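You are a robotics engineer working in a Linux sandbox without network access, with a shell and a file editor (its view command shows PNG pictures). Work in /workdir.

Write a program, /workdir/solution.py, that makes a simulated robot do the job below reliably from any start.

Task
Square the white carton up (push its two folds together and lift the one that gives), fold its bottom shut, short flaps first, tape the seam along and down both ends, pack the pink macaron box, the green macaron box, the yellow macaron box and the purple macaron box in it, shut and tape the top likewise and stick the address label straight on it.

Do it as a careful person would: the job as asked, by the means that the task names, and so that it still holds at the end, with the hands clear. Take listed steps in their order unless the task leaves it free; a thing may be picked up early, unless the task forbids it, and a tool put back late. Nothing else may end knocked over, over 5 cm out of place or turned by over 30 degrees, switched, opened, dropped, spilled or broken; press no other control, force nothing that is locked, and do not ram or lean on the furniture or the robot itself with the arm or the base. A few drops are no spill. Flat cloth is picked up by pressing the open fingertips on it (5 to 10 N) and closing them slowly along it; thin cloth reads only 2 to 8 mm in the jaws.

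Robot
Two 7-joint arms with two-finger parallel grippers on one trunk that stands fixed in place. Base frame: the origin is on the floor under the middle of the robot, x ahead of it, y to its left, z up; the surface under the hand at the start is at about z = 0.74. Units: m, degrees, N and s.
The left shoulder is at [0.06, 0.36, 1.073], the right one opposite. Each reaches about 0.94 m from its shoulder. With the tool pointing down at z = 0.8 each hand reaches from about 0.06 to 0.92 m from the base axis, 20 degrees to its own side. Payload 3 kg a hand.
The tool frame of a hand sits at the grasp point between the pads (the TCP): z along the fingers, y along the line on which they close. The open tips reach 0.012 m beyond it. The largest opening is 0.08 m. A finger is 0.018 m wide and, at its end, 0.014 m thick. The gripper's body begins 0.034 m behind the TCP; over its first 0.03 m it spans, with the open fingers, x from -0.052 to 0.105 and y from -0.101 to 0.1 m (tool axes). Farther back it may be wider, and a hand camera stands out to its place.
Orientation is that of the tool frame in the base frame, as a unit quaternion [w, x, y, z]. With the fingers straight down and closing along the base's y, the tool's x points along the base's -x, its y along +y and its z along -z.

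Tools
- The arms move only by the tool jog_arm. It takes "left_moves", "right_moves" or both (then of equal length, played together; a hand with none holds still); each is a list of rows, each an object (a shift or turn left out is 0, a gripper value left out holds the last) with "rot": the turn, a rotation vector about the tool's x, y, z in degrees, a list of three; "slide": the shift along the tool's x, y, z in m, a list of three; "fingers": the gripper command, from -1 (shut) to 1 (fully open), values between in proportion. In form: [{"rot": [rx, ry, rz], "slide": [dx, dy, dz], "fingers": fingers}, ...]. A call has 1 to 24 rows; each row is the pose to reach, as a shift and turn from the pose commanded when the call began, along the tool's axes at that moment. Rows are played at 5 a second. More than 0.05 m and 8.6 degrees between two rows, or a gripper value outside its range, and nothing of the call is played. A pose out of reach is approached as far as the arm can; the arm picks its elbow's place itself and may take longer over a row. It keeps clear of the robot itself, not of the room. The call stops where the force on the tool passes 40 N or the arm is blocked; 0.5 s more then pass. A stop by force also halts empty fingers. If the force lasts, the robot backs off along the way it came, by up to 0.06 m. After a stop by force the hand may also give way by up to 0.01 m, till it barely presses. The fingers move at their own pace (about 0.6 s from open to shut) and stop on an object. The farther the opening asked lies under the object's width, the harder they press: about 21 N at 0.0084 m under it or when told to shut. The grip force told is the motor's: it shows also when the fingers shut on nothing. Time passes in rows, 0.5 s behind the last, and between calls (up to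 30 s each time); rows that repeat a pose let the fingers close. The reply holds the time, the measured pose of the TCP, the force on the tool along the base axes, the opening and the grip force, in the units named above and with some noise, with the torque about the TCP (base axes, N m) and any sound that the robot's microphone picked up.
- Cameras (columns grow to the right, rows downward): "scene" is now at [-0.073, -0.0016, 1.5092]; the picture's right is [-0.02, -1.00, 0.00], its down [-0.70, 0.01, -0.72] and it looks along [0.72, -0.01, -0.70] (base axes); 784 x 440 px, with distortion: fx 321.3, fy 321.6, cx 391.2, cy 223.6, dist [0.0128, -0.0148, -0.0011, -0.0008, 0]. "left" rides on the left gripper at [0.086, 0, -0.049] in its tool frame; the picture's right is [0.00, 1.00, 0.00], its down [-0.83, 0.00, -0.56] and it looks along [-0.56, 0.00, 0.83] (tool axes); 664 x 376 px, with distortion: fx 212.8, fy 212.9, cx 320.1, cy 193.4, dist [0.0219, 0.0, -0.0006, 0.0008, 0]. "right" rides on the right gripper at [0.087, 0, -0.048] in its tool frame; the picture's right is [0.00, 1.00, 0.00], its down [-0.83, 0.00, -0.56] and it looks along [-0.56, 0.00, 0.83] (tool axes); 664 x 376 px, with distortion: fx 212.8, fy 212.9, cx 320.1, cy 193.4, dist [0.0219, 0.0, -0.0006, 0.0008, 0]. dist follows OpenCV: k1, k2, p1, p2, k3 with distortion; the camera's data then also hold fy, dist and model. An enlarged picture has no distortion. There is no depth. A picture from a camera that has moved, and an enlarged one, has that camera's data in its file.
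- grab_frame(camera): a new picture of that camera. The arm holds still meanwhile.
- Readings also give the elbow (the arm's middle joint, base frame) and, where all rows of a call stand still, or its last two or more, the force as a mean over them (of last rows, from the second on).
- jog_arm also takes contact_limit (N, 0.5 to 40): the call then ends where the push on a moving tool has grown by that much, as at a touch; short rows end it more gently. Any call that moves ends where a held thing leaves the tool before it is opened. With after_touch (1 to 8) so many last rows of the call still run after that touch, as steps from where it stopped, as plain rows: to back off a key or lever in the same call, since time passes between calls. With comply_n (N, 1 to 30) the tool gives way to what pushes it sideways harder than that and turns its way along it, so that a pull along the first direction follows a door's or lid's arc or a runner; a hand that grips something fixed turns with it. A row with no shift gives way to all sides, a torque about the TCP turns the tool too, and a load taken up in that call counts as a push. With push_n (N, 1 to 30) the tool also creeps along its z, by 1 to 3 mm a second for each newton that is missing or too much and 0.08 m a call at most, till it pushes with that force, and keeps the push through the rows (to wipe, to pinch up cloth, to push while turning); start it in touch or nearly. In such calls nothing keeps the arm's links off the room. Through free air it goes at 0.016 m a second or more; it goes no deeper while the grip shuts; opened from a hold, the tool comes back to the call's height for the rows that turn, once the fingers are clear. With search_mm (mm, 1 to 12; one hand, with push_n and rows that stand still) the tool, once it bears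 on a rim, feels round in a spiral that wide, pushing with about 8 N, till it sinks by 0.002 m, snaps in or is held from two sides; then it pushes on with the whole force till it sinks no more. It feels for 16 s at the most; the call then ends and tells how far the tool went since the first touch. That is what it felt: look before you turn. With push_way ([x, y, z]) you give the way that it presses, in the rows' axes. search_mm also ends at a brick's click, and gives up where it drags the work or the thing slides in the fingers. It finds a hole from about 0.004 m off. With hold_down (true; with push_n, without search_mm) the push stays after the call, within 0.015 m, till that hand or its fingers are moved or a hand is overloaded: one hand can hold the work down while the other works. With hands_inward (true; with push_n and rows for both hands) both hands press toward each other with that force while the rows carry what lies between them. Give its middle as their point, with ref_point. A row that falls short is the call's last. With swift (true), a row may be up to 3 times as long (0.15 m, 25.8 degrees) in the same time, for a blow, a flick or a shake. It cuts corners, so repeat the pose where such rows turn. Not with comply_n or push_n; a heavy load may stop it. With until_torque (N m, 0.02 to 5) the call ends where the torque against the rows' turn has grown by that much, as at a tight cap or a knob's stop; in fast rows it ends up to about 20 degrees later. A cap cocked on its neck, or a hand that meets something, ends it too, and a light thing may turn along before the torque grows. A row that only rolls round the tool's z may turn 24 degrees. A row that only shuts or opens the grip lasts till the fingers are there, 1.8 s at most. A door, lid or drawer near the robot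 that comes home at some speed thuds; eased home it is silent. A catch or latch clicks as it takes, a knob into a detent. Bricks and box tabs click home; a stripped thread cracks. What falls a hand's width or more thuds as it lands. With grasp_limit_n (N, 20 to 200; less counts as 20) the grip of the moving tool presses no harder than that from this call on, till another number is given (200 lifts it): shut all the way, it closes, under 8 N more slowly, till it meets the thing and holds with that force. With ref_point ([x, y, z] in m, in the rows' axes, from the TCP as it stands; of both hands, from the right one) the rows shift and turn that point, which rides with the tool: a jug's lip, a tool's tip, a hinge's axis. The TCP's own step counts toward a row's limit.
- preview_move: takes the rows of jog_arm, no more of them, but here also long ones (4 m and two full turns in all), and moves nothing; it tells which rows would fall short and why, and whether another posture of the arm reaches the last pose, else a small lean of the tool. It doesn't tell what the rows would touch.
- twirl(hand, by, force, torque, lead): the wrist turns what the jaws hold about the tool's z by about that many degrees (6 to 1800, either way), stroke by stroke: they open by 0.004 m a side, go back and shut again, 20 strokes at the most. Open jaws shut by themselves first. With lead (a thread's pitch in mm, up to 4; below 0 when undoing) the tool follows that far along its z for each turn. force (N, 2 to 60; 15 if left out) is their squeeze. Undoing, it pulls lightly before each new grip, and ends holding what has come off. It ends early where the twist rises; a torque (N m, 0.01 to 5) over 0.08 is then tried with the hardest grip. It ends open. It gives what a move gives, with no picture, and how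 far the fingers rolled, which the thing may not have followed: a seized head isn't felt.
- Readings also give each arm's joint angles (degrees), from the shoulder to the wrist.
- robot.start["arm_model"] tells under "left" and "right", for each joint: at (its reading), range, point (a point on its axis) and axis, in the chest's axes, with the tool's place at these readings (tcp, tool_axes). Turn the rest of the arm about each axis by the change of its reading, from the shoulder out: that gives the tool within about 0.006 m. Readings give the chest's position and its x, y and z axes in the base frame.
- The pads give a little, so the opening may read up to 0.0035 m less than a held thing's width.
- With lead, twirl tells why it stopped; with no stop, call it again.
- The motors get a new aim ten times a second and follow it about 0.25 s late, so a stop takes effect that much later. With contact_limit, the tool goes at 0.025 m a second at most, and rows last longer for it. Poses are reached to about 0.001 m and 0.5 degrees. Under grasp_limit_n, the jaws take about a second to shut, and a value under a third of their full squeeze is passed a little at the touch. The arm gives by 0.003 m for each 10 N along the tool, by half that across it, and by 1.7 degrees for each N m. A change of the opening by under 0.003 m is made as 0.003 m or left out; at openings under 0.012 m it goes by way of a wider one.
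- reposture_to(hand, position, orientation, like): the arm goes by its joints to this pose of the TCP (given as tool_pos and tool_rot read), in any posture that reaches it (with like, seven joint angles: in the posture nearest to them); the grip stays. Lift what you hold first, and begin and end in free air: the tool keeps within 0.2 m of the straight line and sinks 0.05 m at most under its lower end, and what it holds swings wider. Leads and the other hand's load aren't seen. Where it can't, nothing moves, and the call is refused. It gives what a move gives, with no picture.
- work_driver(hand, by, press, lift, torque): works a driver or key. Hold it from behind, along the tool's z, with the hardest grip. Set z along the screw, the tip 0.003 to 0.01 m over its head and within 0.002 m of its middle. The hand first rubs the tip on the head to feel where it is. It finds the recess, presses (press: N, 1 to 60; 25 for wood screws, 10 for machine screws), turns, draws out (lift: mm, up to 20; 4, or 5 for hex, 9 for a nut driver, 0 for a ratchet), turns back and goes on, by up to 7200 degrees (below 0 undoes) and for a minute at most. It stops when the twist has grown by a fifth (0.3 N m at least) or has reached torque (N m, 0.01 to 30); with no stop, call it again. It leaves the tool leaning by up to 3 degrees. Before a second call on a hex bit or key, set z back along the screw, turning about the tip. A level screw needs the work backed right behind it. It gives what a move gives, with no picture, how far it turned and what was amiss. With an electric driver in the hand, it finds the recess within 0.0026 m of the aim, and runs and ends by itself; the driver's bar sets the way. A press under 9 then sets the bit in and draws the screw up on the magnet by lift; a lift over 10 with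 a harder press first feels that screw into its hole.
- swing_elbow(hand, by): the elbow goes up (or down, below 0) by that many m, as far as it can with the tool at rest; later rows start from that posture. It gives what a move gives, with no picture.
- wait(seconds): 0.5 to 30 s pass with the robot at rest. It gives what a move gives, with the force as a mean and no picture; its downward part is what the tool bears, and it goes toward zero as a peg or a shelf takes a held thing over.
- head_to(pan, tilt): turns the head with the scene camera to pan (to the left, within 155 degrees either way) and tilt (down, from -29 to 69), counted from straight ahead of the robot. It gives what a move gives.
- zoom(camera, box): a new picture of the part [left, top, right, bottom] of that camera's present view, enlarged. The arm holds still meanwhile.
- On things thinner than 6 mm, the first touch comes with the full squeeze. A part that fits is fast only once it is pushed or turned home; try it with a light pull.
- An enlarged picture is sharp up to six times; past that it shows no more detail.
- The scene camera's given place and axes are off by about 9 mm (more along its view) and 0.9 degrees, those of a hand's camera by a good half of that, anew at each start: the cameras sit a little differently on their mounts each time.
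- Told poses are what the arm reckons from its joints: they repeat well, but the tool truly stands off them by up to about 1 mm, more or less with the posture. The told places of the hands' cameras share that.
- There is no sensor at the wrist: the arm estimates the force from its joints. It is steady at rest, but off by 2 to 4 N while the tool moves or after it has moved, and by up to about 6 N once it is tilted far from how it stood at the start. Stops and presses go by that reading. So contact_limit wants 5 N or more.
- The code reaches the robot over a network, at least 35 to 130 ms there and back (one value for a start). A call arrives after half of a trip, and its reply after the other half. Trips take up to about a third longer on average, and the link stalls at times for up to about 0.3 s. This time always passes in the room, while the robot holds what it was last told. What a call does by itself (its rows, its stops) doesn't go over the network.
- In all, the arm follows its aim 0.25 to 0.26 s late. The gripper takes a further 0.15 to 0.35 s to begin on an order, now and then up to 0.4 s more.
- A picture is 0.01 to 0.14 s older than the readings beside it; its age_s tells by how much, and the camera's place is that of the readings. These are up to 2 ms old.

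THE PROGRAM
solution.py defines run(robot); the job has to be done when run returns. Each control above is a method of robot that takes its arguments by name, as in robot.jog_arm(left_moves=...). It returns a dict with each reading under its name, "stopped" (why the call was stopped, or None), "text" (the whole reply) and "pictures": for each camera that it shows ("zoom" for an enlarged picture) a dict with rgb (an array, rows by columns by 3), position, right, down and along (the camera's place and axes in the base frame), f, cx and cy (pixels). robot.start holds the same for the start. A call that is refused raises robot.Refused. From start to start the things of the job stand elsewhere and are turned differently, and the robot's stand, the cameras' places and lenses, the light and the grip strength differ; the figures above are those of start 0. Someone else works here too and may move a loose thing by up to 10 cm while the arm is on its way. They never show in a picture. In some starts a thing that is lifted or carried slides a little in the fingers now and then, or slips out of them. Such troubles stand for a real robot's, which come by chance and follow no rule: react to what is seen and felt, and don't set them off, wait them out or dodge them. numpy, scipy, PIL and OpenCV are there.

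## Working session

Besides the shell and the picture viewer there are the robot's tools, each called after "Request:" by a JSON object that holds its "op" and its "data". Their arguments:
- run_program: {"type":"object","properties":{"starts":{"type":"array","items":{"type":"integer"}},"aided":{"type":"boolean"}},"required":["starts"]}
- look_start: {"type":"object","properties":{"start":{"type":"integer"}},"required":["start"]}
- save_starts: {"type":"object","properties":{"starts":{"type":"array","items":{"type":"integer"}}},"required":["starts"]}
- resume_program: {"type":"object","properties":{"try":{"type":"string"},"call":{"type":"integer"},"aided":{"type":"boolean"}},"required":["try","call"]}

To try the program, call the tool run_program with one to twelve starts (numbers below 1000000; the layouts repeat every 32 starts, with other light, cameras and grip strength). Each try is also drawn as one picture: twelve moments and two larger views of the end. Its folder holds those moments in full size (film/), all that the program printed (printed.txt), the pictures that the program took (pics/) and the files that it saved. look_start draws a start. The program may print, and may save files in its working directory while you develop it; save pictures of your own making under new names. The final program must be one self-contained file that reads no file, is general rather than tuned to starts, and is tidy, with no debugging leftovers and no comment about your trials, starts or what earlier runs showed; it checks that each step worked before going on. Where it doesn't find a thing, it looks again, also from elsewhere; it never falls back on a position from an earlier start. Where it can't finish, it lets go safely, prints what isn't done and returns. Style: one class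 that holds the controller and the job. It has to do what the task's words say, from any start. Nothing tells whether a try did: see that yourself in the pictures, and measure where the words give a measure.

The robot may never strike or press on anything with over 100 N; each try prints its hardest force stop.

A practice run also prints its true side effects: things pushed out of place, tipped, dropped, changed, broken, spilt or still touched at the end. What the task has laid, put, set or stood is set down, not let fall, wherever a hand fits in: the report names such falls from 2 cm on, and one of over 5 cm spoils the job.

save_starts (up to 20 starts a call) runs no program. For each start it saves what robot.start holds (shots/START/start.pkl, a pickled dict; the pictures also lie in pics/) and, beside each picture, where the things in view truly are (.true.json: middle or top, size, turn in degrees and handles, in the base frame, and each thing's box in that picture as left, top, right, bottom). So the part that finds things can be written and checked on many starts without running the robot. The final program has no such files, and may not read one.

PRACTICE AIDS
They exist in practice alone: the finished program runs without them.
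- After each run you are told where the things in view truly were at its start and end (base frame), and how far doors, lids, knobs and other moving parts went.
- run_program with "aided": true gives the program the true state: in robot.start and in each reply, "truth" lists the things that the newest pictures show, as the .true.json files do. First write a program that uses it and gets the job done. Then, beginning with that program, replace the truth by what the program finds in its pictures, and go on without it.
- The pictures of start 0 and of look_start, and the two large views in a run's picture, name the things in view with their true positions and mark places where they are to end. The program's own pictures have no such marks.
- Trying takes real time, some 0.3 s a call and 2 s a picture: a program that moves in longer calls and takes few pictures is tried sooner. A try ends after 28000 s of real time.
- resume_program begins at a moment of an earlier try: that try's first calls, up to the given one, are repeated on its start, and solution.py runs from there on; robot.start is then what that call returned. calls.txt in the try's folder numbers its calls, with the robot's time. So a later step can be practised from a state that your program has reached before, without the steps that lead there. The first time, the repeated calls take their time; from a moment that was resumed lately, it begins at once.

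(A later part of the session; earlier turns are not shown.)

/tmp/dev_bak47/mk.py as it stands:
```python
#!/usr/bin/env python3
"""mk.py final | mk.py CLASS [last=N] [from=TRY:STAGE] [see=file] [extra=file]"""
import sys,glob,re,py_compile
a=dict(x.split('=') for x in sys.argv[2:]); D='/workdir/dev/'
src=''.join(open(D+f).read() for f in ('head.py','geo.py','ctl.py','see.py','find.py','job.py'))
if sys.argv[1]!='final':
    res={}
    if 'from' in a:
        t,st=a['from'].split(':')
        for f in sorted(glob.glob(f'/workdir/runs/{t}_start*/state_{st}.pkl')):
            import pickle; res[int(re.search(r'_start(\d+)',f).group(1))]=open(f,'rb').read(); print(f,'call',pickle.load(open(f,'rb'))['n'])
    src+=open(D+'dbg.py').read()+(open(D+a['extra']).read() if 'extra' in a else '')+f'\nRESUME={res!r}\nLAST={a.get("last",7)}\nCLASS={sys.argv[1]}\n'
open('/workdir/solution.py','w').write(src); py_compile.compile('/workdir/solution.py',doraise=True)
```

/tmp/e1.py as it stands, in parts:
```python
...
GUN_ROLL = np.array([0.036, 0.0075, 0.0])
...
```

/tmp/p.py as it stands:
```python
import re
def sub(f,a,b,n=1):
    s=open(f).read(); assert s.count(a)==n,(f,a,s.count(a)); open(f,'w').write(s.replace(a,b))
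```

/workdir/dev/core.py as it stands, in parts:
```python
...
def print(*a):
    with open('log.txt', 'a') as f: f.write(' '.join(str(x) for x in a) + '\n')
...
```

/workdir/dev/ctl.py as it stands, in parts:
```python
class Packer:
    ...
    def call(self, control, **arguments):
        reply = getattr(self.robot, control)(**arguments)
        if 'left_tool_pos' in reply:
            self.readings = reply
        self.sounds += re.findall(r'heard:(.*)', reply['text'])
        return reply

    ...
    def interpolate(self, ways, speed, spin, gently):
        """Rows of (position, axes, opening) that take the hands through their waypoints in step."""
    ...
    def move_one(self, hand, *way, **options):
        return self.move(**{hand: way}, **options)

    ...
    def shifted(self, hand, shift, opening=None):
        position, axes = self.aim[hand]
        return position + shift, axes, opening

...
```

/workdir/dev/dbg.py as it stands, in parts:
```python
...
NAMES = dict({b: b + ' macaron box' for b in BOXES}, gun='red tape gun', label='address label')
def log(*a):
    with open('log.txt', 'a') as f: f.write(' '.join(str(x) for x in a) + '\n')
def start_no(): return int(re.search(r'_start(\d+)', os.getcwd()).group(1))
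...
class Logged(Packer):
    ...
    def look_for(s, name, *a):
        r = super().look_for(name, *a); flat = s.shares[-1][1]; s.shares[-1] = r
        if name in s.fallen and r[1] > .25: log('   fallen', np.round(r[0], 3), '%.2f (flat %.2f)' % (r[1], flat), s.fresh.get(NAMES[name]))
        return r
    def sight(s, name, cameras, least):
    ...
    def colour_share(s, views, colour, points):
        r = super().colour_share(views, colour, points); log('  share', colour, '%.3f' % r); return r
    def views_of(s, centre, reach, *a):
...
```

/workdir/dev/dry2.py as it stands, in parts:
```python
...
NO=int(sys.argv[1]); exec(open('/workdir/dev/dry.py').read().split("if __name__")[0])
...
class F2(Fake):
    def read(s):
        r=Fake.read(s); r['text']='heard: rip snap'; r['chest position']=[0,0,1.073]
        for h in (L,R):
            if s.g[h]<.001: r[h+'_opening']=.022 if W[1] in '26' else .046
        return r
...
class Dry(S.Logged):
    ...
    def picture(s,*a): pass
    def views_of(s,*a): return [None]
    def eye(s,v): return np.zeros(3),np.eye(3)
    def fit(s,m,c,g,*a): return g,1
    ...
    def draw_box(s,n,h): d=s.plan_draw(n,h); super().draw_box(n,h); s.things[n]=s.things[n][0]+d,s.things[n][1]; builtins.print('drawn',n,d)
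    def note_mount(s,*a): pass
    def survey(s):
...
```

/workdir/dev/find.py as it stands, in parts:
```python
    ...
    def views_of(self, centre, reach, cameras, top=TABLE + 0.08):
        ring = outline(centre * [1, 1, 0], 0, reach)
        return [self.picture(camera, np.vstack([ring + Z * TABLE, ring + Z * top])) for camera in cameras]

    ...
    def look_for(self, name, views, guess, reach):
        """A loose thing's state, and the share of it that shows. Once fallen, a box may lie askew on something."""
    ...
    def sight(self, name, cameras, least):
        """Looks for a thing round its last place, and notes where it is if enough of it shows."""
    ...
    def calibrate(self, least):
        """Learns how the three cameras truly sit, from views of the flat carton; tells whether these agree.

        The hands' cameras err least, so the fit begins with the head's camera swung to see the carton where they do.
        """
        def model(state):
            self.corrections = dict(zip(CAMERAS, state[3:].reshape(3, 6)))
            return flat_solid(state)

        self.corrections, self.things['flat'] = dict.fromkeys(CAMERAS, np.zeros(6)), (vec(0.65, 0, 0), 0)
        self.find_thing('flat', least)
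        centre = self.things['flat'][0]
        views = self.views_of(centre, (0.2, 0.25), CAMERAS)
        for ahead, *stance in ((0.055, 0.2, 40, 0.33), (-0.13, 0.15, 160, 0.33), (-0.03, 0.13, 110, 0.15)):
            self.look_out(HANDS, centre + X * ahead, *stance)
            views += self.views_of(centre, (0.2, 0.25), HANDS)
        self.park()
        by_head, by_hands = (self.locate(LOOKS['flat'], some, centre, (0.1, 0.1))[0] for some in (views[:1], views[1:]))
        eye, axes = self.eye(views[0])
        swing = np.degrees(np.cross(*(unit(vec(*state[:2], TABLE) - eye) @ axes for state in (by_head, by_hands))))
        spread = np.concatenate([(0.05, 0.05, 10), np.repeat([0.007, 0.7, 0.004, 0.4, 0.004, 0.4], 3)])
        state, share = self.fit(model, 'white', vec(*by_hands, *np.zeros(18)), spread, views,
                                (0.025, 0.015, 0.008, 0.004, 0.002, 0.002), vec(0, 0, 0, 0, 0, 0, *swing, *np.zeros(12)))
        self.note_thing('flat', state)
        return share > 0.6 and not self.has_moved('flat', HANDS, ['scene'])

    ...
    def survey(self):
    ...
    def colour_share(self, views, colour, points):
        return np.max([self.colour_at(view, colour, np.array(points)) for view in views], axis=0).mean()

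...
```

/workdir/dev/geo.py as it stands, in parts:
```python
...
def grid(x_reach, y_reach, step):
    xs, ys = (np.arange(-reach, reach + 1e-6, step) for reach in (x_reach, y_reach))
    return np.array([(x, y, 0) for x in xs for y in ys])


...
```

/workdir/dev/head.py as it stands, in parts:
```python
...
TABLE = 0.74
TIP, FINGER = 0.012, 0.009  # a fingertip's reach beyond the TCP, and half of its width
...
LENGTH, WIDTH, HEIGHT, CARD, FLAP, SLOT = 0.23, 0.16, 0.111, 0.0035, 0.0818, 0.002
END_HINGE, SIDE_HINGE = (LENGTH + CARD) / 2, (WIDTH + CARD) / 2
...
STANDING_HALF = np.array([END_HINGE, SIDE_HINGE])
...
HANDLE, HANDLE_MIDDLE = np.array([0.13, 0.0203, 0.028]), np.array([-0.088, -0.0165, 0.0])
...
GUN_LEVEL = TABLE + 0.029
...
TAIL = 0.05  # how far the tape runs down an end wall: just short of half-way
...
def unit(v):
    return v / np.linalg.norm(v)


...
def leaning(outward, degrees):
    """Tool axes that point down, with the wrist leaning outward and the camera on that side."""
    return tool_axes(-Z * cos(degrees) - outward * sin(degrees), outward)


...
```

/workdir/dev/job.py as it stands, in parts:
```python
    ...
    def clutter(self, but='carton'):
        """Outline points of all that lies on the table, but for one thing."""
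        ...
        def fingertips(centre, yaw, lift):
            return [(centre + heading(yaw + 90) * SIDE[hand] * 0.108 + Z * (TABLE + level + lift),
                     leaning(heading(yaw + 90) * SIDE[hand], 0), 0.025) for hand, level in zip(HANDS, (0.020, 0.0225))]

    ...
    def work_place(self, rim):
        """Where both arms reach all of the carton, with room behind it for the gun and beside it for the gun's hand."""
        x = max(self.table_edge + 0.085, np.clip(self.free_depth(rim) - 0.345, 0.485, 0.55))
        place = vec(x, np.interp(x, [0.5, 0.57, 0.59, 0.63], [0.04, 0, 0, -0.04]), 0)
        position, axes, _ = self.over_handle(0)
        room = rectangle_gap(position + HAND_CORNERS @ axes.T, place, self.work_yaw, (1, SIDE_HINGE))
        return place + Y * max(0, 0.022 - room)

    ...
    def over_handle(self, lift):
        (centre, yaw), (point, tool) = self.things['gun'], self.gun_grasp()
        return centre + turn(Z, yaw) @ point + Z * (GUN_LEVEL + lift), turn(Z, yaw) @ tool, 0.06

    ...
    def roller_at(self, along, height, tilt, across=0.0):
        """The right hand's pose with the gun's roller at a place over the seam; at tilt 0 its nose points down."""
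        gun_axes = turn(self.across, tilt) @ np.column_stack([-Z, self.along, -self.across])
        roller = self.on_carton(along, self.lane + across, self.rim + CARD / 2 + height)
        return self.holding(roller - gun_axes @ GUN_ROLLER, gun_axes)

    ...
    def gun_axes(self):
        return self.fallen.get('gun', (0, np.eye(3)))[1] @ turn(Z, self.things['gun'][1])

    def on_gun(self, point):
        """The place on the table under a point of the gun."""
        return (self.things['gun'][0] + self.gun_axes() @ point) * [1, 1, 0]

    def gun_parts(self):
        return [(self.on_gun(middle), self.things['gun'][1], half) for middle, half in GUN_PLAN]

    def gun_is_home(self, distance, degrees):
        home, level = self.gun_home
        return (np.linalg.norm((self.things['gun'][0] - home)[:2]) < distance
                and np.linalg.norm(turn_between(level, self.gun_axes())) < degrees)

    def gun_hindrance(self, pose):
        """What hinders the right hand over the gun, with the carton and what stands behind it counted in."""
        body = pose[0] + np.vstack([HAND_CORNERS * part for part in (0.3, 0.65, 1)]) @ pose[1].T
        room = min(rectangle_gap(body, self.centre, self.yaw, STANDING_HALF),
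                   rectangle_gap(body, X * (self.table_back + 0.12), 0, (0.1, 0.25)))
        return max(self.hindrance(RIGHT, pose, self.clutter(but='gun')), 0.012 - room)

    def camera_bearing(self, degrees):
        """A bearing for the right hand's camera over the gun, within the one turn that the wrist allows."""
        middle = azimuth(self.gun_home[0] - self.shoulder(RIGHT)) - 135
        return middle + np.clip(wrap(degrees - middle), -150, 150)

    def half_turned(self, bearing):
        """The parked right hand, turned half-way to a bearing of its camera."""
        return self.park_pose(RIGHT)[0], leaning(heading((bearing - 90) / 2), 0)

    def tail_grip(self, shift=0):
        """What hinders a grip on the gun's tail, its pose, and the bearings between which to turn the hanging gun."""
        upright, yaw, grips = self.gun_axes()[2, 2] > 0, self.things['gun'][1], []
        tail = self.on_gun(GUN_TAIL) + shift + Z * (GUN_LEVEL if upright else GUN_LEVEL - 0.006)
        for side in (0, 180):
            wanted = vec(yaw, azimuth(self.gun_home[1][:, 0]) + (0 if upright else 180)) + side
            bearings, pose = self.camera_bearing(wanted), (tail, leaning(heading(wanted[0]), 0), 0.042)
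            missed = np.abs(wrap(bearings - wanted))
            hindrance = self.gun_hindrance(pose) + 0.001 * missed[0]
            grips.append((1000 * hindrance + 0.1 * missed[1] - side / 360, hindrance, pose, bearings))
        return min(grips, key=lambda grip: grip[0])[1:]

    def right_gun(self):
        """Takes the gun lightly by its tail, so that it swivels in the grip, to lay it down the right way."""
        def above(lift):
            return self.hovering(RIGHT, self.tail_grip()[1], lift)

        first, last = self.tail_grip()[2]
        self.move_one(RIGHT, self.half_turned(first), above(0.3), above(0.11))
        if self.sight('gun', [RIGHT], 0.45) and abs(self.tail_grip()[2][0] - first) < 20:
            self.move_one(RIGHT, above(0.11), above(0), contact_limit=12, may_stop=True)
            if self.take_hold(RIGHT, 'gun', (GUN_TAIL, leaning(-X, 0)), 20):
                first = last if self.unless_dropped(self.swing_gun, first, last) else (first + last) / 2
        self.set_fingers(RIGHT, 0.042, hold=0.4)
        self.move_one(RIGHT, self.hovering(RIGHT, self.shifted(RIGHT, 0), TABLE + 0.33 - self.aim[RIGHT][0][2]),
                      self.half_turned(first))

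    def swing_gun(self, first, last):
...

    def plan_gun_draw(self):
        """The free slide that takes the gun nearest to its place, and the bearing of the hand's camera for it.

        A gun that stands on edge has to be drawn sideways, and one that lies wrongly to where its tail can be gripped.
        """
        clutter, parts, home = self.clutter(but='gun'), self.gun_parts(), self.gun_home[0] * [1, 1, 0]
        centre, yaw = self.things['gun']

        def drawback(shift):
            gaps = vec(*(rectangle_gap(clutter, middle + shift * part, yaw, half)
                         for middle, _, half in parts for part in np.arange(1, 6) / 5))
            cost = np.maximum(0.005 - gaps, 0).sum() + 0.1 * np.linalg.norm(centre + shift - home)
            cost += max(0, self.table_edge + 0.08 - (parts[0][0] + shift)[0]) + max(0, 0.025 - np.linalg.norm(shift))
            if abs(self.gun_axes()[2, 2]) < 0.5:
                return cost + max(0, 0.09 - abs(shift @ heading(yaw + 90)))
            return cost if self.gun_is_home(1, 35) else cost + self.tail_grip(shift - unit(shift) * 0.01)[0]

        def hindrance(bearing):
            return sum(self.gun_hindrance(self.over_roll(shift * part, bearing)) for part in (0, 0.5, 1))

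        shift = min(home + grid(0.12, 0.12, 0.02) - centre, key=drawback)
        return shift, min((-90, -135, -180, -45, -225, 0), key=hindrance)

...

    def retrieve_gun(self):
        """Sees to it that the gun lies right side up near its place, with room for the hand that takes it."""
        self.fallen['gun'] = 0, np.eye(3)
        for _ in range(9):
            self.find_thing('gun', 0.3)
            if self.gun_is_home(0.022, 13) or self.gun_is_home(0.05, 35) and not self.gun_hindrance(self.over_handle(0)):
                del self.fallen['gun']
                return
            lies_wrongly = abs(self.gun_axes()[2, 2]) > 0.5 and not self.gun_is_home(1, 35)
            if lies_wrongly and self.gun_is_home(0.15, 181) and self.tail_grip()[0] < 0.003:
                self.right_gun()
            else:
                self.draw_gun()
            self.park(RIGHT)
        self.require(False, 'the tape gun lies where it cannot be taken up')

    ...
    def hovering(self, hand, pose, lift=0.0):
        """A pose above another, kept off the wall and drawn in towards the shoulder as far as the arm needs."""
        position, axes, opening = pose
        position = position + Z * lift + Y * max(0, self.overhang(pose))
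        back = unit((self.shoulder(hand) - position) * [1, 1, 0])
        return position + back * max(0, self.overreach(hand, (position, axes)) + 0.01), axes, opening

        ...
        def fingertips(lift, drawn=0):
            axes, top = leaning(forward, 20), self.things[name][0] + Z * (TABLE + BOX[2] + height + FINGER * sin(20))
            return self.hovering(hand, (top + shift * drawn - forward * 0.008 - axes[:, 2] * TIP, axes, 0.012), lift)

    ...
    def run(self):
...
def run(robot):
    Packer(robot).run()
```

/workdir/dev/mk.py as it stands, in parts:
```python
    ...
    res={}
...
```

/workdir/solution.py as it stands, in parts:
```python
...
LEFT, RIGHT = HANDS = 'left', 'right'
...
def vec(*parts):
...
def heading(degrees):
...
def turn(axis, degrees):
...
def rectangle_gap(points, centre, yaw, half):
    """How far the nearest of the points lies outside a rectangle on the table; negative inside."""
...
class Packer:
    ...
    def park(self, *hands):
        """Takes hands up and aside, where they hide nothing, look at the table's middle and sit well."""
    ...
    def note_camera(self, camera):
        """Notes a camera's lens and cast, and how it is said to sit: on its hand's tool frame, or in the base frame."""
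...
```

```bash
cd /workdir/dev; sed -n '673p;1429p' ../solution.py; cat > /tmp/e3.py <<'E'
exec(open('/tmp/p.py').read())
sub('find.py','''        state, share = self.fit(model, 'white', vec(*by_hands, *np.zeros(18)), spread, views,
                                (0.025, 0.015, 0.008, 0.004, 0.002, 0.002), vec(0, 0, 0, 0, 0, 0, *swing, *np.zeros(12)))
''','''        state, share = self.fit(model, 'white', np.pad(by_hands, (0, 18)), spread, views,
                                (0.025, 0.015, 0.008, 0.004, 0.002, 0.002), np.pad(swing, (6, 12)))
''')
sub('job.py','''            if self.gun_is_home(0.022, 13) or self.gun_is_home(0.05, 35) and not self.gun_hindrance(self.over_handle(0)):
''','''            handy = self.gun_is_home(0.05, 35) and not self.gun_hindrance(self.over_handle(0))
            if handy or self.gun_is_home(0.022, 13):
''')
sub('dry2.py',"def note_mount(s,*a): pass","def note_camera(s,*a): pass")
sub('dry2.py',"def views_of(s,*a): return [None]","def views_of(s,*a): return [None]*3")
sub('dry2.py',"def eye(s,v): return np.zeros(3),np.eye(3)","def eye(s,v): return np.array([0,0,1.5]),np.eye(3)")
sub('dbg.py',"""        r = super().look_for(name, *a); flat = s.shares[-1][1]; s.shares[-1] = r
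        if name in s.fallen and r[1] > .25: log('   fallen', np.round(r[0], 3), '%.2f (flat %.2f)' % (r[1], flat), s.fresh.get(NAMES[name]))
""","""        r = super().look_for(name, *a); s.shares[-1] = r; t = s.fresh.get(NAMES.get(name))
        if name in s.fallen and r[1] > .2: log('   fallen', name, np.round(r[0], 3), '%.2f' % r[1], t and (t['centre'], t['yaw'], t['tilt']))
""")
sub('dbg.py',"r = super().colour_share(views, colour, points); log('  share', colour, '%.3f' % r); return r","r = super().colour_share(views, colour, points); len(points) != 100 and log('  share', colour, '%.3f' % r); return r\n    def plan_gun_draw(s): r = super().plan_gun_draw(); log('  DRAW gun', np.round(r[0], 3), r[1], 'home', np.round(s.gun_home[0], 3)); return r\n    def right_gun(s): log('  RIGHT gun', s.tail_grip()[::2], 'home', np.round(s.gun_home[0], 3)); super().right_gun()")
E
python3 /tmp/e3.py; cat > dry5.py <<'E'
"""dry run of the gun's recoveries"""
import sys
src=open('/workdir/dev/dry2.py').read().split("Dry(f).run()")[0]; exec(src)
P=Dry(f); P.survey(); P.centre=P.work_place(S.RIM_BOTTOM_UP); P.yaw=P.work_yaw; P.stage='2'
c,y=P.things['gun']; P.gun_home=(c+S.Z*S.GUN_LEVEL,S.turn(S.Z,y)); builtins.print('home',c,y,'carton',P.centre)
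rng=np.random.default_rng(NO); state={}
def find(n,*a): P.fallen['gun']=(0,S.turn(S.heading(P.things['gun'][1]),state['roll']))
P.find_thing=find
od,osw,op=P.draw_gun,P.swing_gun,P.plan_gun_draw
def plan(): r=op(); builtins.print('  draw',np.round(r[0],3),r[1]); state['goal']=P.things['gun'][0]+r[0]; return r
def draw():
    od(); P.things['gun']=state['goal'],P.things['gun'][1]
    if state['roll']==90: state['roll']=180
def swing_(a,b): builtins.print('  swing',round(a),round(b)); osw(a,b); state['roll']=0
P.draw_gun,P.swing_gun,P.plan_gun_draw=draw,swing_,plan
mv=P.move
P.move=lambda *a,**k:mv(*a,**k) and k.get('contact_limit')!=7
for k in range(6):
    while True:
        p=c+S.vec(rng.uniform(-.1,.12),rng.uniform(-.08,.2),0); yw=rng.uniform(-180,180) if k%2 else rng.uniform(-50,50); state['roll']=rng.choice([0,90,180]); P.things['gun']=p,yw; find('gun')
        if min(S.rectangle_gap(P.clutter(but='gun'),*q) for q in P.gun_parts())>0: break
    builtins.print('case',np.round(p[:2],3),round(yw),state['roll'])
    try: P.retrieve_gun()
    except RuntimeError as e: builtins.print('ERR',e); P.held=None; P.park()
E
./mk.py Logged; for n in 1 2; do LINK=.03 python3 dry5.py $n 2>&1 | grep -v repost | cut -c1-170 > /tmp/d5_$n.txt & done; wait; cat /tmp/d5_1.txt /tmp/d5_2.txt
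```

```text
                                (0.025, 0.015, 0.008, 0.004, 0.002, 0.002), vec(0, 0, 0, 0, 0, 0, *swing, *np.zeros(12)))
            if self.gun_is_home(0.022, 13) or self.gun_is_home(0.05, 35) and not self.gun_hindrance(self.over_handle(0)):
/workdir/solution.py:60: RuntimeWarning: invalid value encountered in divide
  return v / np.linalg.norm(v)
home [ 0.664 -0.201  0.   ] 2.0 carton [0.55   0.0157 0.    ]
case [ 0.633 -0.162] 33 180
  swing -147 2
case [ 0.631 -0.154] -132 90
  draw [ 0.093 -0.027  0.   ] -90
  draw [-0.06  0.04  0.  ] -90
  swing -132 -178
case [ 0.609 -0.208] 25 90
  draw [ 0.155 -0.033  0.   ] -90
  swing -155 2
case [ 0.723 -0.129] -80 180
  draw [ 0.061 -0.012  0.   ] -135
  draw [-0.02  0.    0.  ] -135
  draw [0.02 0.02 0.  ] -135
  draw [-0.02 -0.02  0.  ] -135
  draw [0.02 0.02 0.  ] -135
  draw [-0.02 -0.02  0.  ] -135
  draw [0.02 0.02 0.  ] -135
  draw [-0.02 -0.02  0.  ] -135
  draw [0.02 0.02 0.  ] -135
ERR the tape gun lies where it cannot be taken up
case [ 0.694 -0.208] 34 90
  draw [0.01  0.127 0.   ] -45
  draw [-0.04 -0.12  0.  ] -45
  swing -146 2
case [ 0.722 -0.047] -79 90
  draw [ 0.062 -0.034  0.   ] -45
  draw [ 0.   -0.06  0.  ] -135
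  draw [-0.02  0.    0.  ] -135
  draw [0.02 0.02 0.  ] -135
  draw [-0.02 -0.02  0.  ] -135
  draw [0.02 0.02 0.  ] -135
  draw [-0.02 -0.02  0.  ] -135
  draw [0.02 0.02 0.  ] -135
  draw [-0.02 -0.02  0.  ] -135
ERR the tape gun lies where it cannot be taken up
home [ 0.665 -0.256  0.   ] 0.0 carton [0.4984 0.04   0.    ]
case [ 0.623 -0.252] 31 90
  draw [ 0.082 -0.064  0.   ] -90
  swing -149 0
case [ 0.697 -0.132] -112 0
  draw [-0.032 -0.124  0.   ] -90
  swing -112 0
case [ 0.577 -0.259] 16 0
  draw [0.088 0.003 0.   ] -90
case [ 0.598 -0.215] 61 90
  draw [ 0.087 -0.041  0.   ] -90
  swing -119 0
case [ 0.658 -0.159] 47 180
  swing -133 0
case [ 0.651 -0.284] -55 180
  swing -235 0
```

```bash
cd /workdir/dev; cat > /tmp/e4.py <<'E'
exec(open('/tmp/p.py').read())
sub('job.py','''else GUN_LEVEL - 0.006)
''','''else GUN_LEVEL - 0.006)
        passage = rectangle_gap(np.linspace(tail, self.gun_home[0], 6), self.centre, self.yaw, STANDING_HALF)
''')
sub('job.py',"hindrance = self.gun_hindrance(pose) + 0.001 * missed[0]","hindrance = max(self.gun_hindrance(pose), 0.001 * missed[0], 0.05 - passage)")
sub('job.py',"self.tail_grip(shift - unit(shift) * 0.01)[0]","self.tail_grip(0.9 * shift)[0]")
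sub('job.py','''            lies_wrongly = abs(self.gun_axes()[2, 2]) > 0.5 and not self.gun_is_home(1, 35)
            if lies_wrongly and self.gun_is_home(0.15, 181) and self.tail_grip()[0] < 0.003:
''','''            if not self.gun_is_on_edge() and not self.gun_is_home(np.inf, 35) and self.tail_grip()[0] < 0.003:
''')
sub('job.py',"            if abs(self.gun_axes()[2, 2]) < 0.5:\n","            if self.gun_is_on_edge():\n")
sub('job.py',"return cost if self.gun_is_home(1, 35) else","return cost if self.gun_is_home(np.inf, 35) else")
sub('job.py','''    def gun_is_home(self, distance, degrees):''','''    def gun_is_on_edge(self):
        return abs(self.gun_axes()[2, 2]) < 0.5

    def gun_is_home(self, distance, degrees):''')
E
python3 /tmp/e4.py; ./mk.py Logged; run(){ LINK=.03 python3 dry5.py $1 2>&1 | grep -v repost | cut -c1-170 > /tmp/d5_$1.txt; }; (run 1; run 20; run 29; run 10) & (run 0; run 8; run 17; run 9); wait; for n in 1 20 29 10 0 8 17 9; do tr '\n' '|' < /tmp/d5_$n.txt | sed 's/|case/\ncase/g; s/  */ /g; s/ 0\. *\]/]/g' ; echo; done
```

```text
home [ 0.664 -0.201] 2.0 carton [0.55 0.0157]
case [ 0.633 -0.162] 33 180| swing -147 2
case [ 0.631 -0.154] -132 90| draw [ 0.093 -0.027] -90| draw [-0.06 0.04] -90| swing -132 -178
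case [ 0.609 -0.208] 25 90| draw [ 0.155 -0.033] -90| swing -155 2
case [ 0.723 -0.129] -80 180| draw [ 0.061 -0.012] -135| draw [-0.02 0.02] -135| draw [ 0.02 -0.02] -135| draw [-0.02 0.02] -135| draw [ 0.02 -0.02] -135| draw [-0.02 0.02] -135| draw [ 0.02 -0.02] -135| draw [-0.02 0.02] -135| draw [ 0.02 -0.02] -135|ERR the tape gun lies where it cannot be taken up
case [ 0.694 -0.208] 34 90| draw [0.01 0.127] -45| draw [-0.04 -0.12] -45| swing -146 2
case [ 0.722 -0.047] -79 90| draw [ 0.062 -0.034] -45| draw [ 0. -0.06] -135| draw [0. 0.02] -135| draw [ 0. -0.02] -135| draw [0. 0.02] -135| draw [ 0. -0.02] -135| draw [0. 0.02] -135| draw [ 0. -0.02] -135| draw [0. 0.02] -135|ERR the tape gun lies where it cannot be taken up|
home [ 0.546 -0.287] 13.0 carton [0.485 0.04]
case [ 0.508 -0.238] -38 0| swing -218 -167
case [ 0.663 -0.173] -18 90| draw [-0.117 -0.114] -180| swing -198 13|2 <lambda>:17<swing_gun:1381 !! call 42 clear (0.426, 1, 14, 26) wall (0.217, 99) el [ 167 -334 1381] r err 0.000 lim (1, 7) low 1.013 q[ 21 5 -10 136 27 4 -20|2 <lambda>:17<swing_gun:1382 !! call 43 clear (0.434, 0, 14, 26) wall (0.195, 99) el [ 145 -350 1388] r err 0.000 lim (4, 7) low 0.872 q[ 18 1 -12 164 7 8 -19
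case [ 0.506 -0.282] -43 90| draw [0.08 0.055] -90| draw [-0.04 -0.06] -90| swing -223 13|2 <lambda>:17<swing_gun:1381 !! call 70 clear (0.428, 0, 14, 5) wall (0.217, 99) el [ 167 -337 1381] r err 0.000 lim (2, 7) low 1.013 q[ 17 5 -6 136 25 4 -207|2 <lambda>:17<swing_gun:1382 !! call 71 clear (0.435, 0, 14, 26) wall (0.2, 99) el [ 145 -351 1388] r err 0.000 lim (5, 7) low 0.872 q[ 13 1 -7 164 7 8 -194]
case [ 0.519 -0.342] -12 0| draw [0.027 0.055] -90
case [ 0.582 -0.213] -37 90| draw [-0.036 -0.094] -90| swing -217 13|2 <lambda>:17<swing_gun:1381 !! call 99 clear (0.426, 1, 14, 26) wall (0.217, 99) el [ 167 -334 1381] r err 0.000 lim (1, 7) low 1.013 q[ 23 5 -12 136 27 4 -20|2 <lambda>:17<swing_gun:1382 !! call 100 clear (0.433, 0, 14, 26) wall (0.193, 99) el [ 145 -350 1388] r err 0.000 lim (4, 7) low 0.872 q[ 20 1 -14 164 7 8 -1
case [ 0.581 -0.236] -73 180| draw [-0.035 -0.051] -90| swing -73 -167|
home [ 0.78 -0.323] 1.0 carton [ 0.635 -0.04]
case [ 0.691 -0.261] 2 90| draw [ 0.089 -0.102] -90| swing -178 1
case [ 0.894 -0.233] 41 180| swing -139 1
case [ 0.731 -0.328] -12 90| draw [0.049 0.085] -90| draw [ 0. -0.08] -90| swing -192 1
case [ 0.841 -0.39 ] 22 90| draw [-0.081 0.067] -90|2 <lambda>:17<draw_gun:1420 FAR {'right': 0.019}| !! call 79 clear (0.53, 0, 14, 29) wall (0.21, 16) el [ 385 -363 1107] r err 0.012 lim (9, 4) low 0.919 q[ 1 69 -6 34 6 76 -92]|2 <lambda>:17<draw_gun:1421 FAR {'right': 0.022}| !! call 80 clear (0.546, 1, 14, 29) wall (0.211, 16) el [ 381 -368 1013] r err 0.014 lim (11, 4) low 0.826 q[ -1 86 -4 17 4 77 -92]|2 <lambda>:17<draw_gun:1422 FAR {'right': 0.008}| !! call 81 clear (0.519, 14, 14, 26) wall (0.211, 16) el [ 379 -384 1008] r err 0.080 lim (1, 4) low 0.812 q[ 8 93 -53 7 53 89 -88]|2 <lambda>:17<draw_gun:1425 !! call 82 clear (0.439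, 12, 24, 26) wall (0.217, 99) el [ 341 -371 1240] r err 0.257 lim (1, 4) low 0.850 q[ 15 60 -96 7 90 141 -85]|ERR the right hand fell short of its goal|2 <lambda>:17<park:421 !! call 83 clear (0.439, 0, 24, 26) wall (0.22, 99) el [ 345 -392 1230] l err 0.000 lim (49, 4) low 1.152 q[ 25 -14 -17 125 6 67 -85] r err 0.26
case [ 0.893 -0.342] -8 0| draw [-0.113 0.019] -90|2 <lambda>:17<draw_gun:1420 FAR {'right': 0.07}| !! call 86 clear (0.524, 0, 14, 29) wall (0.223, 16) el [ 385 -360 1101] r err 0.061 lim (26, 4) low 0.921 q[ 1 70 -4 32 4 77 -91]|ERR the right hand fell short of its goal|2 <lambda>:17<park:421 FAR {'left': -0.247, 'right': 0.001}
case [ 0.821 -0.169] -115 90| draw [ 0.059 -0.114] -90|2 <lambda>:17<draw_gun:1422 FAR {'right': 0.013}| !! call 91 clear (0.43, 0, 0, 26) wall (0.27, 99) el [ 383 -342 1026] r err 0.003 lim (15, 2) low 0.820 q[ 3 84 2 22 -2 74 -87]|2 <lambda>:17<draw_gun:1425 !! call 92 clear (0.426, 13, 24, 29) wall (0.269, 16) el [ 321 -256 1241] r err 0.259 lim (1, 4) low 0.860 q[ 5 60 96 7 -90 141 -77]|ERR the right hand fell short of its goal|2 <lambda>:17<park:421 !! call 93 clear (0.426, 0, 24, 29) wall (0.295, 24) el [ 323 -280 1249] l err 0.000 lim (49, 4) low 1.152 q[ 25 -14 -17 125 6 67 -85] r err 0.2|
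home [ 0.664 -0.201] 2.0 carton [0.55 0.0157]
case [ 0.774 -0.223] 33 90| draw [-0.15 0.022] -90| swing -147 2
case [ 0.752 -0.195] 169 0| draw [-0.088 -0.006] -90| swing -11 -178
case [ 0.635 -0.202] 11 90| draw [ 0.069 -0.079] -90| swing -169 2
case [ 0.755 -0.113] -86 0| draw [-0.031 -0.148] -90| swing -266 -178
case [ 0.597 -0.243] -25 0| draw [0.067 0.042] -90
case [ 0.639 -0.239] -15 90| draw [0.065 0.078] -90| draw [-0.06 -0.08] -90| swing -195 2|
home [ 0.677 -0.237] -3.0 carton [0.585 0.]
case [ 0.717 -0.241] -46 0| draw [-0.06 -0.036] -90| swing -226 -183
case [ 0.756 -0.061] 38 0| draw [-0.039 -0.176] -45|2 <lambda>:17<draw_gun:1420 FAR {'right': 0.001}|2 <lambda>:17<draw_gun:1421 FAR {'right': 0.003}|2 <lambda>:17<draw_gun:1422 FAR {'right': 0.004}| swing -142 -183
case [ 0.737 -0.165] 44 0| swing -136 -183
case [ 0.643 -0.199] -170 90| draw [ 0.074 -0.078] -90| draw [-0.04 0.04] -90| swing 10 -3
case [ 0.728 -0.135] 19 180| draw [-0.051 -0.102] -45| swing -161 -3
case [ 0.708 -0.222] -39 0| draw [-0.031 -0.055] -90| swing -219 -183|
home [ 0.64 -0.333] -15.0 carton [0.55 0.0114]
case [ 0.731 -0.303] -6 180| swing -186 -15
case [ 0.673 -0.232] 148 90| draw [-0.033 -0.101] -90| draw [-0.02 0.02] -90| swing -32 -15
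case [ 0.573 -0.309] -22 180| swing -202 -15
case [ 0.58 -0.302] -38 0| draw [0.06 0.009] -90
case [ 0.676 -0.286] 11 90| draw [ 0.024 -0.087] -90| swing -169 -15
case [ 0.569 -0.321] -145 0| swing -145 -15|
home [ 0.672 -0.182] 3.0 carton [0.585 0.0282]
case [ 0.758 -0.217] 6 180| swing -174 3
case [ 0.619 -0.154] -26 90| draw [ 0.013 -0.108] -90| swing -206 3
case [ 0.755 -0.252] 7 180| swing -173 3
case [ 0.574 -0.212] -121 90| draw [0.138 0.03] -90| draw [ 0. -0.02] -90| swing -121 -177
case [ 0.696 -0.196] 16 180| swing -164 3
case [ 0.577 -0.198] -150 90| draw [ 0.115 -0.044] -90| swing 30 3|
home [ 0.607 -0.311] 11.0 carton [0.5383 0.0181]
case [ 0.698 -0.311] 10 180| swing -170 11
case [ 0.709 -0.384] -23 180| swing -203 11
case [ 0.723 -0.171] -18 180| draw [-0.116 -0.14] -135| swing -198 11
case [ 0.708 -0.193] 20 180| swing -160 11|2 <lambda>:17<swing_gun:1381 !! call 74 clear (0.448, 1, 14, 26) wall (0.268, 99) el [ 211 -342 1362] r err 0.000 lim (4, 7) low 1.013 q[ 7 13 -1 125 21 7 -20|2 <lambda>:17<swing_gun:1382 !! call 75 clear (0.451, 0, 14, 26) wall (0.247, 13) el [ 182 -351 1376] r err 0.000 lim (5, 7) low 0.872 q[ 8 7 -6 154 8 12 -19
case [ 0.71 -0.366] -13 180| swing -193 11|2 <lambda>:17<swing_gun:1381 !! call 90 clear (0.449, 1, 14, 26) wall (0.266, 99) el [ 211 -344 1362] r err 0.000 lim (5, 7) low 1.013 q[ 6 13 1 125 20 7 -20
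case [ 0.521 -0.356] 167 0| swing -13 -169|
```

```bash
cd /workdir/dev; cat > /tmp/e5.py <<'E'
exec(open('/tmp/p.py').read())
s=open('job.py').read()
a=s.index("    def plan_gun_draw(self):"); b=s.index("    def retrieve_gun(self):")
s=s[:a]+'''    def on_roll(self, shift, bearing, lean):
        """The right hand's pose with its fingertips on the gun's roll, in line with the handle."""
        axes, spot = leaning(heading(bearing), lean), self.on_gun(vec(GUN_ROLL[0], HANDLE_MIDDLE[1], 0))
        return spot + shift + Z * (GUN_LEVEL + 0.025) - axes[:, 2] * TIP, axes, 0.012

    def plan_gun_draw(self):
        """The free slide that takes the gun nearest to its place, and the hand's bearing and lean for it.

        A gun that stands on edge has to be drawn sideways, and one that lies wrongly to where its tail can be gripped.
        """
        clutter, parts, (centre, yaw) = self.clutter(but='gun'), self.gun_parts(), self.things['gun']
        way_home = self.gun_home[0] * [1, 1, 0] - centre
        stance = min([(-90, 0), (-135, 0), (-180, 0), (-45, 0), (-225, 0), (0, 0), (-180, 25)],
                     key=lambda stance: sum(self.gun_hindrance(self.on_roll(way_home * part, *stance))
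                                            for part in (0, 0.5, 1)))

        def drawback(shift):
            gaps = vec(*(rectangle_gap(clutter, middle + shift * part, yaw, half)
                         for middle, _, half in parts for part in np.arange(1, 6) / 5))
            cost = (np.maximum(0.005 - gaps, 0).sum() + 2 * self.gun_hindrance(self.on_roll(shift, *stance))
                    + max(0, self.table_edge + 0.08 - (parts[0][0] + shift)[0]) + max(0, 0.025 - np.linalg.norm(shift))
                    + 0.1 * np.linalg.norm(shift - way_home))
            if self.gun_is_on_edge():
                return cost + max(0, 0.09 - abs(shift @ heading(yaw + 90)))
            return cost if self.gun_is_home(np.inf, 35) else cost + self.tail_grip(0.9 * shift)[0]

        return min(way_home + grid(0.12, 0.12, 0.02), key=drawback), stance

    def draw_gun(self):
        """Slides the gun under the fingertips. If it stood on edge or leant on something, that lays it flat."""
        shift, stance = self.plan_gun_draw()
        goal, above = self.things['gun'][0] + shift, (*self.on_roll(0, *stance)[:2], 0.08)
        self.move_one(RIGHT, self.half_turned(stance[0]), *(self.hovering(RIGHT, above, lift) for lift in (0.3, 0.13)))
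        self.sight('gun', [RIGHT, 'scene'], 0.3)
        self.move_one(RIGHT, self.on_roll(Z * 0.085, *stance), speed=0.1, hold=0.4, may_stop=True)
        if not self.move_one(RIGHT, self.on_roll(-Z * 0.012, *stance), contact_limit=7, may_stop=True):
            self.move_one(RIGHT, self.shifted(RIGHT, -Z * 0.002), self.shifted(RIGHT, shift - Z * 0.002),
                          speed=0.04, may_stop=True)
            self.things['gun'] = goal, self.things['gun'][1]
        self.leave_gun(stance[0])

'''+s[b:]
open('job.py','w').write(s)
sub('job.py','''        self.move_one(RIGHT, self.hovering(RIGHT, self.shifted(RIGHT, 0), TABLE + 0.33 - self.aim[RIGHT][0][2]),
                      self.half_turned(first))
''','''        self.leave_gun(first)
''')
sub('job.py','''    def tail_grip(self''','''    def leave_gun(self, bearing):
        above = self.hovering(RIGHT, self.shifted(RIGHT, 0), TABLE + 0.33 - self.aim[RIGHT][0][2])
        self.move_one(RIGHT, self.shifted(RIGHT, Z * 0.03), above, self.half_turned(bearing), may_stop=True)
        self.park(RIGHT)

    def tail_grip(self''')
sub('job.py','''                self.draw_gun()
            self.park(RIGHT)
''','''                self.draw_gun()
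''')
sub('job.py',"middle), -150, 150)","middle), -144, 144)")
E
python3 /tmp/e5.py; ./mk.py Logged; python3 lint.py | tail -1; run(){ LINK=.03 python3 dry5.py $1 2>&1 | grep -v repost | cut -c1-130 > /tmp/d5_$1.txt; }; (run 29; run 20) & (run 0; run 9); wait; for n in 20 29 0 9; do tr '\n' '|' < /tmp/d5_$n.txt | sed 's/|case/\ncase/g; s/  */ /g; s/ 0\. *\]/]/g' ; echo; done
cat > x9.py <<'E'

# repeated injected gun drops, no tape laid
PHASES = [('lift_gun', 2, .5, 1), ('use_gun', 1, .2, 1), ('use_gun', 1, .2, 1), ('use_gun', 2, .1, 1), ('lay_strip', 1, .3, 1), ('use_gun', 3, .3, 1),
          ('put_down', 1, .1, 1), ('put_down', 1, .3, 1), ('put_down', 2, .1, .7)]
class Exp(Logged):
    def lay_strip(s):
        end = END_HINGE + CARD / 2
        s.move_one(RIGHT, s.roller_at(end + .027, .01, 45), s.roller_at(end + .023, -TAIL, 45), speed=.08, spin=30)
        s.move_one(RIGHT, s.roller_at(end + .027, .01, 45), s.roller_at(end + .027, .06, 10), s.roller_at(0.03, .06, -5), speed=.1)
    def use_gun(s, particular):
        s.cycle = getattr(s, 'cycle', 0) + 1; rng = np.random.default_rng(start_no() * 10 + s.cycle)
        f, n, a, b = PHASES[rng.integers(len(PHASES))]; s.drop = [f, n, rng.uniform(a, b)]
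        super().use_gun(False)
    def move(s, *a, **k):
        f = inspect.stack(0)[2].function; d = getattr(s, 'drop', None)
        if d and s.held and f == d[0]:
            d[1] -= 1
            if d[1] == 0:
                rows = s.interpolate({RIGHT: k['right']}, k.get('speed', .22), k.get('spin', 41), k.get('gently', False))[RIGHT]
                rows = rows[:max(1, int(len(rows) * d[2]))]; log('INJECT', s.cycle, d[0], round(d[2], 2)); s.drop = None
                super().move(right=rows, speed=.3, spin=43, may_stop=True)
                s.call('jog_arm', right_moves=[{'fingers': 1}] * 4); s.held = None
                raise RuntimeError('injected')
        return super().move(*a, **k)
    def retrieve_gun(s):
        t0 = s.readings['time']; super().retrieve_gun(); log('RETRIEVED in %.0f s' % (s.readings['time'] - t0))
    def seam_is_taped(s): return s.cycle >= 4
    def find_carton(s, short, long): return super().find_carton(short, long) or (short, long) == (90, 90) and s.cycle >= 4
E
./mk.py Exp extra=x9.py last=2
```

```text
unused methods set() unknown attrs set() long lines [1844, 1845, 1852, 1867, 1878, 1880, 1882, 1886, 1891, 1897, 1901, 1902, 1907, 1908, 1911, 1937, 1952, 1956, 1959, 1961, 1962, 1966, 1968, 1974, 1975, 1982] lines 1988
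home [ 0.546 -0.287] 13.0 carton [0.485 0.04]
case [ 0.508 -0.238] -38 0| swing -218 -167
case [ 0.663 -0.173] -18 90| draw [-0.117 -0.114] (-180, 0)| swing -198 13|2 <lambda>:17<swing_gun:1385 !! call 42 clear (0.426, 1, 14, 26) wall (0.217, 99) el [ 167 -334 1381] r err 0.000 lim (1, 7) low 1|2 <lambda>:17<swing_gun:1386 !! call 43 clear (0.434, 0, 14, 26) wall (0.194, 99) el [ 145 -350 1388] r err 0.000 lim (4, 7) low 0
case [ 0.506 -0.282] -43 90| draw [0.08 0.055] (-90, 0)| draw [-0.04 -0.06] (-90, 0)| swing -223 13|2 <lambda>:17<swing_gun:1385 !! call 70 clear (0.428, 0, 14, 5) wall (0.217, 99) el [ 167 -337 1381] r err 0.000 lim (2, 7) low 1.|2 <lambda>:17<swing_gun:1386 !! call 71 clear (0.435, 0, 14, 26) wall (0.199, 99) el [ 145 -351 1388] r err 0.000 lim (5, 7) low 0
case [ 0.519 -0.342] -12 0| draw [0.027 0.055] (-90, 0)
case [ 0.582 -0.213] -37 90| draw [-0.056 -0.074] (-90, 0)| swing -217 13|2 <lambda>:17<swing_gun:1385 !! call 98 clear (0.428, 0, 14, 5) wall (0.217, 99) el [ 167 -340 1381] r err 0.000 lim (5, 7) low 1.
case [ 0.581 -0.236] -73 180| draw [-0.035 -0.051] (-90, 0)| swing -73 -167|
home [ 0.78 -0.323] 1.0 carton [ 0.635 -0.04]
case [ 0.691 -0.261] 2 90| draw [ 0.089 -0.102] (-90, 0)| swing -178 1
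case [ 0.894 -0.233] 41 180| swing -139 1
case [ 0.731 -0.328] -12 90| draw [0.049 0.085] (-90, 0)| draw [ 0. -0.08] (-90, 0)| swing -192 1
case [ 0.841 -0.39 ] 22 90| draw [-0.081 0.067] (-180, 25)| swing -158 1
case [ 0.893 -0.342] -8 0| draw [-0.113 0.019] (-180, 25)
case [ 0.821 -0.169] -115 90| draw [ 0.039 -0.134] (-90, 0)| draw [-0.12 0.04] (-180, 25)| draw [ 0. -0.08] (-90, 0)| swing -115 -179|
home [ 0.677 -0.237] -3.0 carton [0.585 0.]
case [ 0.717 -0.241] -46 0| draw [-0.06 -0.036] (-90, 0)| swing -226 -183
case [ 0.756 -0.061] 38 0| draw [-0.039 -0.176] (-45, 0)|2 <lambda>:17<draw_gun:1424 FAR {'right': 0.001}|2 <lambda>:17<draw_gun:1425 FAR {'right': 0.003}|2 <lambda>:17<draw_gun:1426 FAR {'right': 0.004}| swing -142 -183
case [ 0.737 -0.165] 44 0| swing -136 -183
case [ 0.643 -0.199] -170 90| draw [ 0.074 -0.078] (-90, 0)| draw [-0.04 0.04] (-90, 0)| swing 10 -3
case [ 0.728 -0.135] 19 180| draw [-0.051 -0.102] (-45, 0)| swing -161 -3
case [ 0.708 -0.222] -39 0| draw [-0.031 -0.055] (-90, 0)| swing -219 -183|
home [ 0.607 -0.311] 11.0 carton [0.5383 0.0181]
case [ 0.698 -0.311] 10 180| swing -170 11
case [ 0.709 -0.384] -23 180| swing -203 11
case [ 0.723 -0.171] -18 180| draw [-0.116 -0.14] (-135, 0)| swing -198 11
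case [ 0.708 -0.193] 20 180| swing -160 11|2 <lambda>:17<swing_gun:1385 !! call 74 clear (0.448, 1, 14, 26) wall (0.268, 99) el [ 211 -342 1362] r err 0.000 lim (4, 7) low 1|2 <lambda>:17<swing_gun:1386 !! call 75 clear (0.451, 0, 14, 26) wall (0.247, 13) el [ 182 -351 1376] r err 0.000 lim (5, 7) low 0
case [ 0.71 -0.366] -13 180| swing -193 11|2 <lambda>:17<swing_gun:1385 !! call 90 clear (0.449, 1, 14, 26) wall (0.266, 99) el [ 211 -344 1362] r err 0.000 lim (5, 7) low 1
case [ 0.521 -0.356] 167 0| swing -13 -169|
```

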